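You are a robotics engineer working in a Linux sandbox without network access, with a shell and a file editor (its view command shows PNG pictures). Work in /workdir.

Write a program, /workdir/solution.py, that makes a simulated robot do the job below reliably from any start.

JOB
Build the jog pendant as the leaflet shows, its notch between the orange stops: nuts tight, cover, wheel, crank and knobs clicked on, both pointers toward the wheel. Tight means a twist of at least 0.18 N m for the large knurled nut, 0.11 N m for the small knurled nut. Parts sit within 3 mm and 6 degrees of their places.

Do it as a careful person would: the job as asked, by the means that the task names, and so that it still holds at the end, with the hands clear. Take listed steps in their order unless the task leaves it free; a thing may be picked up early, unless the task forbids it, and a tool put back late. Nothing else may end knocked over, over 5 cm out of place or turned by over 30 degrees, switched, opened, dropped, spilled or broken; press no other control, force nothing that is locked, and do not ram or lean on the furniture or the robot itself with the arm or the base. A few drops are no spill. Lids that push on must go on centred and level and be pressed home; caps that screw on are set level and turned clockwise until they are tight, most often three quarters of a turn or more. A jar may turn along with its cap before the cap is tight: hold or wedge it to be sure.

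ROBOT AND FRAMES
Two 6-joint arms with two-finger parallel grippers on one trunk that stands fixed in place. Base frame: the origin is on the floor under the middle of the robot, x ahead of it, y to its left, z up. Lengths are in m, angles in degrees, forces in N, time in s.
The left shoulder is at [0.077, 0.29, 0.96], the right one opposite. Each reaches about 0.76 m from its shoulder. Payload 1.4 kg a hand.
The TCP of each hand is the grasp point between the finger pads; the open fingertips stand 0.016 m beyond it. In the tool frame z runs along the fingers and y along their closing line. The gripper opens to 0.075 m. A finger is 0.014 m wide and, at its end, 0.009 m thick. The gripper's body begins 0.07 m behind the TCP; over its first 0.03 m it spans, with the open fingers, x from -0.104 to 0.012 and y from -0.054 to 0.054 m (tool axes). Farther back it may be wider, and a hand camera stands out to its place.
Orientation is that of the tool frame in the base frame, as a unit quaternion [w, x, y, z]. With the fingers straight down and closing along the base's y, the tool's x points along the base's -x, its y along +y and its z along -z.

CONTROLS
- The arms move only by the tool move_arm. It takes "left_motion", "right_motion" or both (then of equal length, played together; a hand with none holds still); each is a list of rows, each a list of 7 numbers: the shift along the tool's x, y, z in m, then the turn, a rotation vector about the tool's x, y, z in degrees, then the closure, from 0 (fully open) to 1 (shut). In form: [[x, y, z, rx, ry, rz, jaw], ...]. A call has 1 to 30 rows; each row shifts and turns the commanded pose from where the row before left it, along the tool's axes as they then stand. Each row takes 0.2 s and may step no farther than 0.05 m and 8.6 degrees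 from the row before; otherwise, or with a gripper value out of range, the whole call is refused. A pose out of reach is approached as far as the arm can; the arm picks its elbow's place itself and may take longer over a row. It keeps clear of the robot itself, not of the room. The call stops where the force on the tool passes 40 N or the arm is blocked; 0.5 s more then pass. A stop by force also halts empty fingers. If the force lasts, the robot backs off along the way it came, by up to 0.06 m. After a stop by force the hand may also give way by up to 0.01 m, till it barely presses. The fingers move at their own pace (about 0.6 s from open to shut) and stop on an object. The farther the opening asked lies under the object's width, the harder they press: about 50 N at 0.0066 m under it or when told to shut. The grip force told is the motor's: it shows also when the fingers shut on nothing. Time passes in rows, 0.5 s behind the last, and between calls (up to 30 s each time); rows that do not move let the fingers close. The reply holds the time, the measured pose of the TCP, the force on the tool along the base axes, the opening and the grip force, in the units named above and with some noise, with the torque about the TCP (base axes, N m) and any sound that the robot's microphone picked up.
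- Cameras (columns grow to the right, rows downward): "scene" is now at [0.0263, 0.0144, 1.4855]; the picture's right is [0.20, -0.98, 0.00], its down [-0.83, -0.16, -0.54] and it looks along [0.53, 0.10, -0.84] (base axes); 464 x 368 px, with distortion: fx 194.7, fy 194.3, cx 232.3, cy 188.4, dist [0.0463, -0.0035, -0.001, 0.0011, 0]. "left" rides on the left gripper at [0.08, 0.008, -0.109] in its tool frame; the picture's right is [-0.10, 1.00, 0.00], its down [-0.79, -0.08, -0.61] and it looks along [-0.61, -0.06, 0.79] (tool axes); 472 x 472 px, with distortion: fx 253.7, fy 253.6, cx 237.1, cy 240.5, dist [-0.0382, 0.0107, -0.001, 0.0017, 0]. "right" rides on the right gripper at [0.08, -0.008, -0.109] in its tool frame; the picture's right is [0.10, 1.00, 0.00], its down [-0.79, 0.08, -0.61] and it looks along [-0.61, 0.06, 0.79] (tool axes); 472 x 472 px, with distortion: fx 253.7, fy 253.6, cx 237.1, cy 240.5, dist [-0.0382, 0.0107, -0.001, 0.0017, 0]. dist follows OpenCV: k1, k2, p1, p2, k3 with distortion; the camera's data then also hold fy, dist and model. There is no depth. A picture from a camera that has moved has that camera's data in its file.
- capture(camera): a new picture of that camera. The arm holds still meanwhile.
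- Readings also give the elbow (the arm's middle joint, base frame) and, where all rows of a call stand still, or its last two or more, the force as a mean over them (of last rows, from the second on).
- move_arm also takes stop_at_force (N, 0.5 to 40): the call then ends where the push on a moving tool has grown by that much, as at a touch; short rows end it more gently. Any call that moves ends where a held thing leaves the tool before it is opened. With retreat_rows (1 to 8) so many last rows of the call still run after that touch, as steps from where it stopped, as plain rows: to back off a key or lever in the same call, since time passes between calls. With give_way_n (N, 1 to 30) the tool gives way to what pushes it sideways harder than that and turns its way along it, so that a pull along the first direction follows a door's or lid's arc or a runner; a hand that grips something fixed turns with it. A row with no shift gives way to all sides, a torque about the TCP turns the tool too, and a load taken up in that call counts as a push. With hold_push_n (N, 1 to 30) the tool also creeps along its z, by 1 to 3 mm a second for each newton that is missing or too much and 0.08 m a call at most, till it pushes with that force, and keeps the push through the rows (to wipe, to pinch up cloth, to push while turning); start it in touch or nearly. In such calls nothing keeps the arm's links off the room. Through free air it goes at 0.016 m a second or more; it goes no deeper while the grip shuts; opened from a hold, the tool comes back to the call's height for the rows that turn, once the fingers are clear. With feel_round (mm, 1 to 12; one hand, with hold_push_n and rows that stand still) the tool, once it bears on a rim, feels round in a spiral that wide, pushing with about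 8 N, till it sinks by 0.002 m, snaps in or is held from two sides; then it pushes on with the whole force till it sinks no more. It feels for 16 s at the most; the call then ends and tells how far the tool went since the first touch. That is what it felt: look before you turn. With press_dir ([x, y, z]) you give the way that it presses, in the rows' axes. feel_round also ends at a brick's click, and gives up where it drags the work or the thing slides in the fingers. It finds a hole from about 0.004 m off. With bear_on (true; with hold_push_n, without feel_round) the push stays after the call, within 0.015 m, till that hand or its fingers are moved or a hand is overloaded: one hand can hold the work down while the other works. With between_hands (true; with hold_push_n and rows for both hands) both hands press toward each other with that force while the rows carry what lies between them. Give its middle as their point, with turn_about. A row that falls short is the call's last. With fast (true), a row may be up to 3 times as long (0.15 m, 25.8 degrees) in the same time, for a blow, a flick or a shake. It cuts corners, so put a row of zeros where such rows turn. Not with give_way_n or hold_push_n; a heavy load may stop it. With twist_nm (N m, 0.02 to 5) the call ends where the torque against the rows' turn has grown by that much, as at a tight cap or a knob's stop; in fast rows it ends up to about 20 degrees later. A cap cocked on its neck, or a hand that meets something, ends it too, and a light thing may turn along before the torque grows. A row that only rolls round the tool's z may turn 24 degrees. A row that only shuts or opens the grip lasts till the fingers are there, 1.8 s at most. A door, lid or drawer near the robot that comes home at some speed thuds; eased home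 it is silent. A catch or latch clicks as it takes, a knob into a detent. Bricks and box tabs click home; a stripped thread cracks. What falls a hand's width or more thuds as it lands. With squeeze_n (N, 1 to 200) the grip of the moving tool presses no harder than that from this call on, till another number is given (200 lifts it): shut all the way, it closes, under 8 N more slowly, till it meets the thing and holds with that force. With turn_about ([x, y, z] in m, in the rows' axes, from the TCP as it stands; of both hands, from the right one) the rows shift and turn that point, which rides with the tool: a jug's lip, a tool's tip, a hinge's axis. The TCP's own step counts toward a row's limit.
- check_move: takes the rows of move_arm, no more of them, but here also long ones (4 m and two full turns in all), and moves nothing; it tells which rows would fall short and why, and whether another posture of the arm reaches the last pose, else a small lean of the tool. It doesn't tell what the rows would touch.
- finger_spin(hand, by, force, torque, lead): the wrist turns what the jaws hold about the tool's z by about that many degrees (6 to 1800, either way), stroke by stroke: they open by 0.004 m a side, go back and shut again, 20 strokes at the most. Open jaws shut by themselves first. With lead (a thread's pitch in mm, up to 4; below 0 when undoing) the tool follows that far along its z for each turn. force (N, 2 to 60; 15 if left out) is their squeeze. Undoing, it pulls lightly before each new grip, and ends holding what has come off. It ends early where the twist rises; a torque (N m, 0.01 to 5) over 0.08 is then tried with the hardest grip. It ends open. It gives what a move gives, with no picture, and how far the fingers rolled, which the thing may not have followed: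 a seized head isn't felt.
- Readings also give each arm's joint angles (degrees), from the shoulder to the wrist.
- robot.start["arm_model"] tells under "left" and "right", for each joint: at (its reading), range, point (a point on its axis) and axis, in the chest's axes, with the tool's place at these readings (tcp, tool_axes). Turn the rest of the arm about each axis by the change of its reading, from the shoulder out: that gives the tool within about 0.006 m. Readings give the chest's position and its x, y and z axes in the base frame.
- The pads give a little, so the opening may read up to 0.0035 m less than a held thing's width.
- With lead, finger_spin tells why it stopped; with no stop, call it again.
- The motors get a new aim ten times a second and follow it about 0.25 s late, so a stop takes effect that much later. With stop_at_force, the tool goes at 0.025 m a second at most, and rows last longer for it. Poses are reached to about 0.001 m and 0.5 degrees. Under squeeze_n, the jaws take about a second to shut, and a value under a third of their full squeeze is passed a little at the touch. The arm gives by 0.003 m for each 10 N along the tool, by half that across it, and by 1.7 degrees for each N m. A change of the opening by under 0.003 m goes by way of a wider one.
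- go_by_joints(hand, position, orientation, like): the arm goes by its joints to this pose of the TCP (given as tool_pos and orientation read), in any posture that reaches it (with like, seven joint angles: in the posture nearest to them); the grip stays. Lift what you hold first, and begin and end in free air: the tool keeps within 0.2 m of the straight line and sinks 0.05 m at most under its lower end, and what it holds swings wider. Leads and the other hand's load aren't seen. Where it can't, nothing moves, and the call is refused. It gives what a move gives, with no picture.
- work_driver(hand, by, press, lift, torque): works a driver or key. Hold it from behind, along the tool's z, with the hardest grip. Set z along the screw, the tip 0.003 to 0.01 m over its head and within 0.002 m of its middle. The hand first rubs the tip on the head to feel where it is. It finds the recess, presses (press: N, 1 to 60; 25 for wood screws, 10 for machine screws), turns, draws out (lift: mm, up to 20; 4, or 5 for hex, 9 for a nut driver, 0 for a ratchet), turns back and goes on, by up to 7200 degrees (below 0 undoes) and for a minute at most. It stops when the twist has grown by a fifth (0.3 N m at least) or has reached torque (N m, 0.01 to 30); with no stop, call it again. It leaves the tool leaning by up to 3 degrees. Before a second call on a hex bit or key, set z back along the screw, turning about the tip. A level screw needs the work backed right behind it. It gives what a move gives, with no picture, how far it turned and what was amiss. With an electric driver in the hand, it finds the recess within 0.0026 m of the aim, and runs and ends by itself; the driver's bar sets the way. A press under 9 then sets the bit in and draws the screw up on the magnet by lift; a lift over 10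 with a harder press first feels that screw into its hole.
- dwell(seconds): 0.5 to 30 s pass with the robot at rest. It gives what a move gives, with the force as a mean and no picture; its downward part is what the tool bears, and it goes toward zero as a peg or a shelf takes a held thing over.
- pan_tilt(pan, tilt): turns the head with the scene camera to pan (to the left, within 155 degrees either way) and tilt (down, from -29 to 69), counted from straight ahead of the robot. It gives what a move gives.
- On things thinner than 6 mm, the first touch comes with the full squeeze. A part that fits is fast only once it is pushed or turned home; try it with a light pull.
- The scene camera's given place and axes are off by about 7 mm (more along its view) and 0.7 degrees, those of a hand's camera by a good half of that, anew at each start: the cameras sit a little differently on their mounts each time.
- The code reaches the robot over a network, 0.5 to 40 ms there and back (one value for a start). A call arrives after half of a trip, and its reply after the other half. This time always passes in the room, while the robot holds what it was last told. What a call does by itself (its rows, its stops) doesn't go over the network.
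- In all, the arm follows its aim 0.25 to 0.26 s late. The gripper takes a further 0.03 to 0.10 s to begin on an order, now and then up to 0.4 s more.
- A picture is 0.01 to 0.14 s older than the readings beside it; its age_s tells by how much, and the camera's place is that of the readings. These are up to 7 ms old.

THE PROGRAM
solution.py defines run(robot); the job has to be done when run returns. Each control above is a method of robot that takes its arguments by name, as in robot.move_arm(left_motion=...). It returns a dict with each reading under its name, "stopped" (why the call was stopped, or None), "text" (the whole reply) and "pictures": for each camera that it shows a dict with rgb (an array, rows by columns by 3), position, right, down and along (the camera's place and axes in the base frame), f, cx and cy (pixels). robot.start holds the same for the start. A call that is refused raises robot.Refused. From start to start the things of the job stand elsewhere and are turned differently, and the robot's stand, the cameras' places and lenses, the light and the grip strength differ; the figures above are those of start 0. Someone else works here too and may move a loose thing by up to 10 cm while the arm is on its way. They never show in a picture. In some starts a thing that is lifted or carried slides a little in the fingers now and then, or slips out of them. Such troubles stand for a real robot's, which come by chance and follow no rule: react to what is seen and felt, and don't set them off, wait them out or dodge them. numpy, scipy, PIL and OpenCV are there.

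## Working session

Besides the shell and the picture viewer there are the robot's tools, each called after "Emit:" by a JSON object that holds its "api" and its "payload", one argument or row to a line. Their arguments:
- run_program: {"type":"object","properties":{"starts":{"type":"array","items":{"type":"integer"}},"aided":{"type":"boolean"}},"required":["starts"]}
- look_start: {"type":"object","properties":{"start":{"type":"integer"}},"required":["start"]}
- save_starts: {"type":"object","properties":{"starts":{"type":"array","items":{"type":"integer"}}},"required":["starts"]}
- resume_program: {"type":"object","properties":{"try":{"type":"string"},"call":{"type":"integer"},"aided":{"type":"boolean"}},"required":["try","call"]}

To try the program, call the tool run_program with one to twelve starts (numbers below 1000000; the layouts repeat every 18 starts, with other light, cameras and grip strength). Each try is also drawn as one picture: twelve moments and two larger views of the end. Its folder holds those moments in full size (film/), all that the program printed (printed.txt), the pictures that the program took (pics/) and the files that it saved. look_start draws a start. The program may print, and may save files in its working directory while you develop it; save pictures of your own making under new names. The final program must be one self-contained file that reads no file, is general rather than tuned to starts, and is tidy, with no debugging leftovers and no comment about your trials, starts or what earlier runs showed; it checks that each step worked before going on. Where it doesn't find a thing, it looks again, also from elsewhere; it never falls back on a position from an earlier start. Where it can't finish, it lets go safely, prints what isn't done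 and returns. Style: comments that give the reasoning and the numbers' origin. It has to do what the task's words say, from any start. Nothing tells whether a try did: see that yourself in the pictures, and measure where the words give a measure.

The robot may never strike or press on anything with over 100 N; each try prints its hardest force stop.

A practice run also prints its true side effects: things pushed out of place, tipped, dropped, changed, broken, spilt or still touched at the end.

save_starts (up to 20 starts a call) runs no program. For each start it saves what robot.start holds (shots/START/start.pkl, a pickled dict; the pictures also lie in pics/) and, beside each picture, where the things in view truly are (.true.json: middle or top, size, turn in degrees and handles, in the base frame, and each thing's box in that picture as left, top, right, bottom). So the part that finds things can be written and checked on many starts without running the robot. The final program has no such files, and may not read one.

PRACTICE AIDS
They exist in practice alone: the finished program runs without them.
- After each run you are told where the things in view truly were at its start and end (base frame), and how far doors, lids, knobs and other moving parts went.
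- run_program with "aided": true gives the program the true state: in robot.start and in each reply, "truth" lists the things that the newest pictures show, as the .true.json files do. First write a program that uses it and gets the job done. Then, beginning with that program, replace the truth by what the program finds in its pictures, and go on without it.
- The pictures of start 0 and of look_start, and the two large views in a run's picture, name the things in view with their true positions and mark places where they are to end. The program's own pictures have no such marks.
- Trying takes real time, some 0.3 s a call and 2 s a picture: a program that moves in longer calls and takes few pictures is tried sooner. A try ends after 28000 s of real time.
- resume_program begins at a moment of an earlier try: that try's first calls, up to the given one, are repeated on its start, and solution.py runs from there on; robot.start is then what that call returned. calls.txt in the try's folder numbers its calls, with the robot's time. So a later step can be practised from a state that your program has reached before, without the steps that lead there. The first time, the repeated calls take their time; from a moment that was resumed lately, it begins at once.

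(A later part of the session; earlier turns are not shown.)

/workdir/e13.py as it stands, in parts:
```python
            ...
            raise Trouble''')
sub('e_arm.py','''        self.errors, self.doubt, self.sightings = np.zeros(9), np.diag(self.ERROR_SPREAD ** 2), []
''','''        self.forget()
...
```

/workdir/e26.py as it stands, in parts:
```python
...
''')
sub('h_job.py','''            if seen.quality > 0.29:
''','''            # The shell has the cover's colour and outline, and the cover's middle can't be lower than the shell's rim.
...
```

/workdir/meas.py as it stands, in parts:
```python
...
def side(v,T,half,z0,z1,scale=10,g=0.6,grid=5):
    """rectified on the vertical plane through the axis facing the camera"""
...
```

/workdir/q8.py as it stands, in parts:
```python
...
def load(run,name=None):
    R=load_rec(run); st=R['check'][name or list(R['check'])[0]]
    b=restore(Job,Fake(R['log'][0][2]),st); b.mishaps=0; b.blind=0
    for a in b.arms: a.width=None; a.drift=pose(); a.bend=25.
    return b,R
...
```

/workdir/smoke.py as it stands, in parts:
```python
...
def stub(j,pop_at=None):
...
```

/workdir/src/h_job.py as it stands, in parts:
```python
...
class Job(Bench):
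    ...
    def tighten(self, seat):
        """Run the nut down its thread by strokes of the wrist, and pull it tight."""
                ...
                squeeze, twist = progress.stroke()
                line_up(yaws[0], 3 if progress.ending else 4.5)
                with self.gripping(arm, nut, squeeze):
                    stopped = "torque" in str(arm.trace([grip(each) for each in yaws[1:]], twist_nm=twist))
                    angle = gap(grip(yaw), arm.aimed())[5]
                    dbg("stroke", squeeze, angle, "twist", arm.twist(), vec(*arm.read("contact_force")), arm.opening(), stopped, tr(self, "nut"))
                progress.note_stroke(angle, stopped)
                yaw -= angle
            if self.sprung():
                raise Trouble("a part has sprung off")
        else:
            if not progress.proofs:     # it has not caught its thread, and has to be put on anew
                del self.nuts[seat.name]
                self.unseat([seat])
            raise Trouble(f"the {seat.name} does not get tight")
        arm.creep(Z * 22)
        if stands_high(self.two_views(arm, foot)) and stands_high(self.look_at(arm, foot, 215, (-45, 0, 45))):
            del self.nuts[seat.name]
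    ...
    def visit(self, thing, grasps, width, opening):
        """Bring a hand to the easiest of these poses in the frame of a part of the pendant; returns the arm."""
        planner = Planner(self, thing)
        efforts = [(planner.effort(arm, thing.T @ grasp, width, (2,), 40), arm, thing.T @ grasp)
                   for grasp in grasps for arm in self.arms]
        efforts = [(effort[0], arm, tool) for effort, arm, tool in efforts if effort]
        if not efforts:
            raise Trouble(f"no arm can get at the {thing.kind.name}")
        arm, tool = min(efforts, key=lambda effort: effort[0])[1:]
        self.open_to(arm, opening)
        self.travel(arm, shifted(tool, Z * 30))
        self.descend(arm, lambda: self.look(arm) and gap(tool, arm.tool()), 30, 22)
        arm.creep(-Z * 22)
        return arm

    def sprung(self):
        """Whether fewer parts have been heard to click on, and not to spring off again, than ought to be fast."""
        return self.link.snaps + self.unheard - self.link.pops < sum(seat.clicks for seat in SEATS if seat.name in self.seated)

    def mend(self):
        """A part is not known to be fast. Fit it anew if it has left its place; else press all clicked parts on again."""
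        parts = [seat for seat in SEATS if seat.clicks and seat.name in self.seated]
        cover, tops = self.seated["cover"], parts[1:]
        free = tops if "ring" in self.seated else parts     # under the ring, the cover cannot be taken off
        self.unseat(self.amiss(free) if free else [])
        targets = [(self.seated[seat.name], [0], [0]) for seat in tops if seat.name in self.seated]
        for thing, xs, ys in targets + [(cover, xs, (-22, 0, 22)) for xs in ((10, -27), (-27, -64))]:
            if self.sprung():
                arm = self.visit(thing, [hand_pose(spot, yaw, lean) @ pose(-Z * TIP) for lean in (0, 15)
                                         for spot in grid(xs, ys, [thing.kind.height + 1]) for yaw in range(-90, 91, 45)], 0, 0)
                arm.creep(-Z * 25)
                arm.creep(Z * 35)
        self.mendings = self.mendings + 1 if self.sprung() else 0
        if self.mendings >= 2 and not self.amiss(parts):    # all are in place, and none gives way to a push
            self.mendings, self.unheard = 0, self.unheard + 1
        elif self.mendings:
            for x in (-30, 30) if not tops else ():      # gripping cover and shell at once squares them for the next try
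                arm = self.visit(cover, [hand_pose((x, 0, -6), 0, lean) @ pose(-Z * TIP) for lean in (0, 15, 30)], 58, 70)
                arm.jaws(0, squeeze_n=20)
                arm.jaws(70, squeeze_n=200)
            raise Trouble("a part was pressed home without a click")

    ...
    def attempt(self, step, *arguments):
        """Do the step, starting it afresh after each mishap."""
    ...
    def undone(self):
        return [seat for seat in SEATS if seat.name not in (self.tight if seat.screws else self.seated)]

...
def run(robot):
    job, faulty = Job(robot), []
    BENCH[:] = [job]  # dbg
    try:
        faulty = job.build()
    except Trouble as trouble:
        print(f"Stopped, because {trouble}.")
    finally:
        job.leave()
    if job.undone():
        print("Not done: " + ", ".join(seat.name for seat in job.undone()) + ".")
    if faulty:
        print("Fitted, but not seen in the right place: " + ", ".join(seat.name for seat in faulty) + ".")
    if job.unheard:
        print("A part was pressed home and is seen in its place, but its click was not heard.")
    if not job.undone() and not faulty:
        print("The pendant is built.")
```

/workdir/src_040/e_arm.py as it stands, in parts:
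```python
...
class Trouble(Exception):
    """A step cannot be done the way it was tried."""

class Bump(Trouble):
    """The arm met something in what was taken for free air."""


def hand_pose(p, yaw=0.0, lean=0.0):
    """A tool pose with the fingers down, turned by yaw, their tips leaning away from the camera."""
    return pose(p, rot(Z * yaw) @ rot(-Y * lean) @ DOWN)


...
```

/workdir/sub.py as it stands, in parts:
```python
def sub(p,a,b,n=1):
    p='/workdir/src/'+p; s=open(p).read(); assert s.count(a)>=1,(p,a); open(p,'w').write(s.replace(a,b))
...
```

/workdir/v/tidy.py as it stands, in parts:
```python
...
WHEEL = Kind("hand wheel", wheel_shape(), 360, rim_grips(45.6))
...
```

```bash
cd /workdir && cat > e27.py <<'E'
from sub import *
sub('e_arm.py','''class Bump(Trouble):''','''class NoAccess(Trouble):
    """No arm can get at a part of the pendant."""


class Bump(Trouble):''')
sub('h_job.py','raise Trouble(f"no arm can get at the {thing.kind.name}")','raise NoAccess(f"no arm can get at the {thing.kind.name}")')
sub('h_job.py','''        targets = [(self.seated[seat.name], [0], [0]) for seat in tops if seat.name in self.seated]
''','''        # The crank leaves the fingers no room over the wheel's middle, but some 8 mm to its other side.
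        targets = [(self.seated[seat.name], [0], [8 * (seat.kind is WHEEL and "crank" in self.seated)])
                   for seat in tops if seat.name in self.seated]
''')
sub('h_job.py','''            if self.sprung():
                arm = self.visit(thing, [hand_pose(spot''','''            if not self.sprung():
                break
            with contextlib.suppress(NoAccess):     # the loose part may well be another
                arm = self.visit(thing, [hand_pose(spot''')
sub('h_job.py','''    if job.unheard:
        print("A part was pressed home and is seen in its place, but its click was not heard.")
    if not job.undone() and not faulty:
''','''    if job.unheard or job.sprung():
        print("Not sure to be fast: a part was not heard to click on.")
    elif not job.undone() and not faulty:
''')
E
python3 e27.py && ./build.sh t_job.py && cat > smoke4.py <<'E'
from smoke import *
import sys
g=Job.tighten.__globals__; g['tr']=lambda *a:''
for run,cp,snap_at in ((('038_start49','crank on',4),('038_start49','near nut on',1)),(('038_start51','crank on',99),))[int(sys.argv[1])]:
    j,R=load(run,cp); n=stub(j); j.unheard=j.mendings=0; j.look_at=lambda *a,**k:[1]; seen=[]
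    def ms(views,thing,place): thing.T=place; return np.zeros(6),0.5
    def visit(thing,*a):
        arm=Job.visit(j,thing,*a); seen.append(thing.kind.name); j.link.snaps+=len(seen)==snap_at; return arm
    j.measure_seated,j.visit=ms,visit; j.link.snaps-=1
    j.attempt(j.advance); print(run,cp,'sprung',j.sprung(),'unheard',j.unheard,seen,flush=True)
E
(timeout 45 python3 smoke4.py 0 > /tmp/a.txt 2>&1 &  timeout 45 python3 smoke4.py 1 > /tmp/b.txt 2>&1; wait); cat /tmp/a.txt /tmp/b.txt | cut -c1-260; python3 tidy.py solution.py; python3 -c "import solution; print(solution.run)"; python3 undef.py solution.py | grep -v "unused local"; diff solution_041.py solution.py
```

```text
038_start49 crank on sprung False unheard 0 ['hand wheel', 'knob', 'knob', 'crank']
038_start49 near nut on sprung False unheard 0 ['front cover']
Mishap: a part was pressed home without a click.
038_start51 crank on sprung False unheard 1 ['knob', 'knob', 'front cover', 'front cover', 'knob', 'knob', 'front cover', 'front cover']
2818 lines; longest 132
<function run at 0x7f3ecc635300>
unused globals ['run', 'finger_shape', '_']
unused methods []
unread attrs set()
1166a1167,1170
> class NoAccess(Trouble):
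>     """No arm can get at a part of the pendant."""
> 
> 
2690c2694
<             raise Trouble(f"no arm can get at the {thing.kind.name}")
---
>             raise NoAccess(f"no arm can get at the {thing.kind.name}")
2708c2712,2714
<         targets = [(self.seated[seat.name], [0], [0]) for seat in tops if seat.name in self.seated]
---
>         # The crank leaves the fingers no room over the wheel's middle, but some 8 mm to its other side.
>         targets = [(self.seated[seat.name], [0], [8 * (seat.kind is WHEEL and "crank" in self.seated)])
>                    for seat in tops if seat.name in self.seated]
2710c2716,2718
<             if self.sprung():
---
>             if not self.sprung():
>                 break
>             with contextlib.suppress(NoAccess):     # the loose part may well be another
2806,2808c2814,2816
<     if job.unheard:
<         print("A part was pressed home and is seen in its place, but its click was not heard.")
<     if not job.undone() and not faulty:
---
>     if job.unheard or job.sprung():
>         print("Not sure to be fast: a part was not heard to click on.")
>     elif not job.undone() and not faulty:
```

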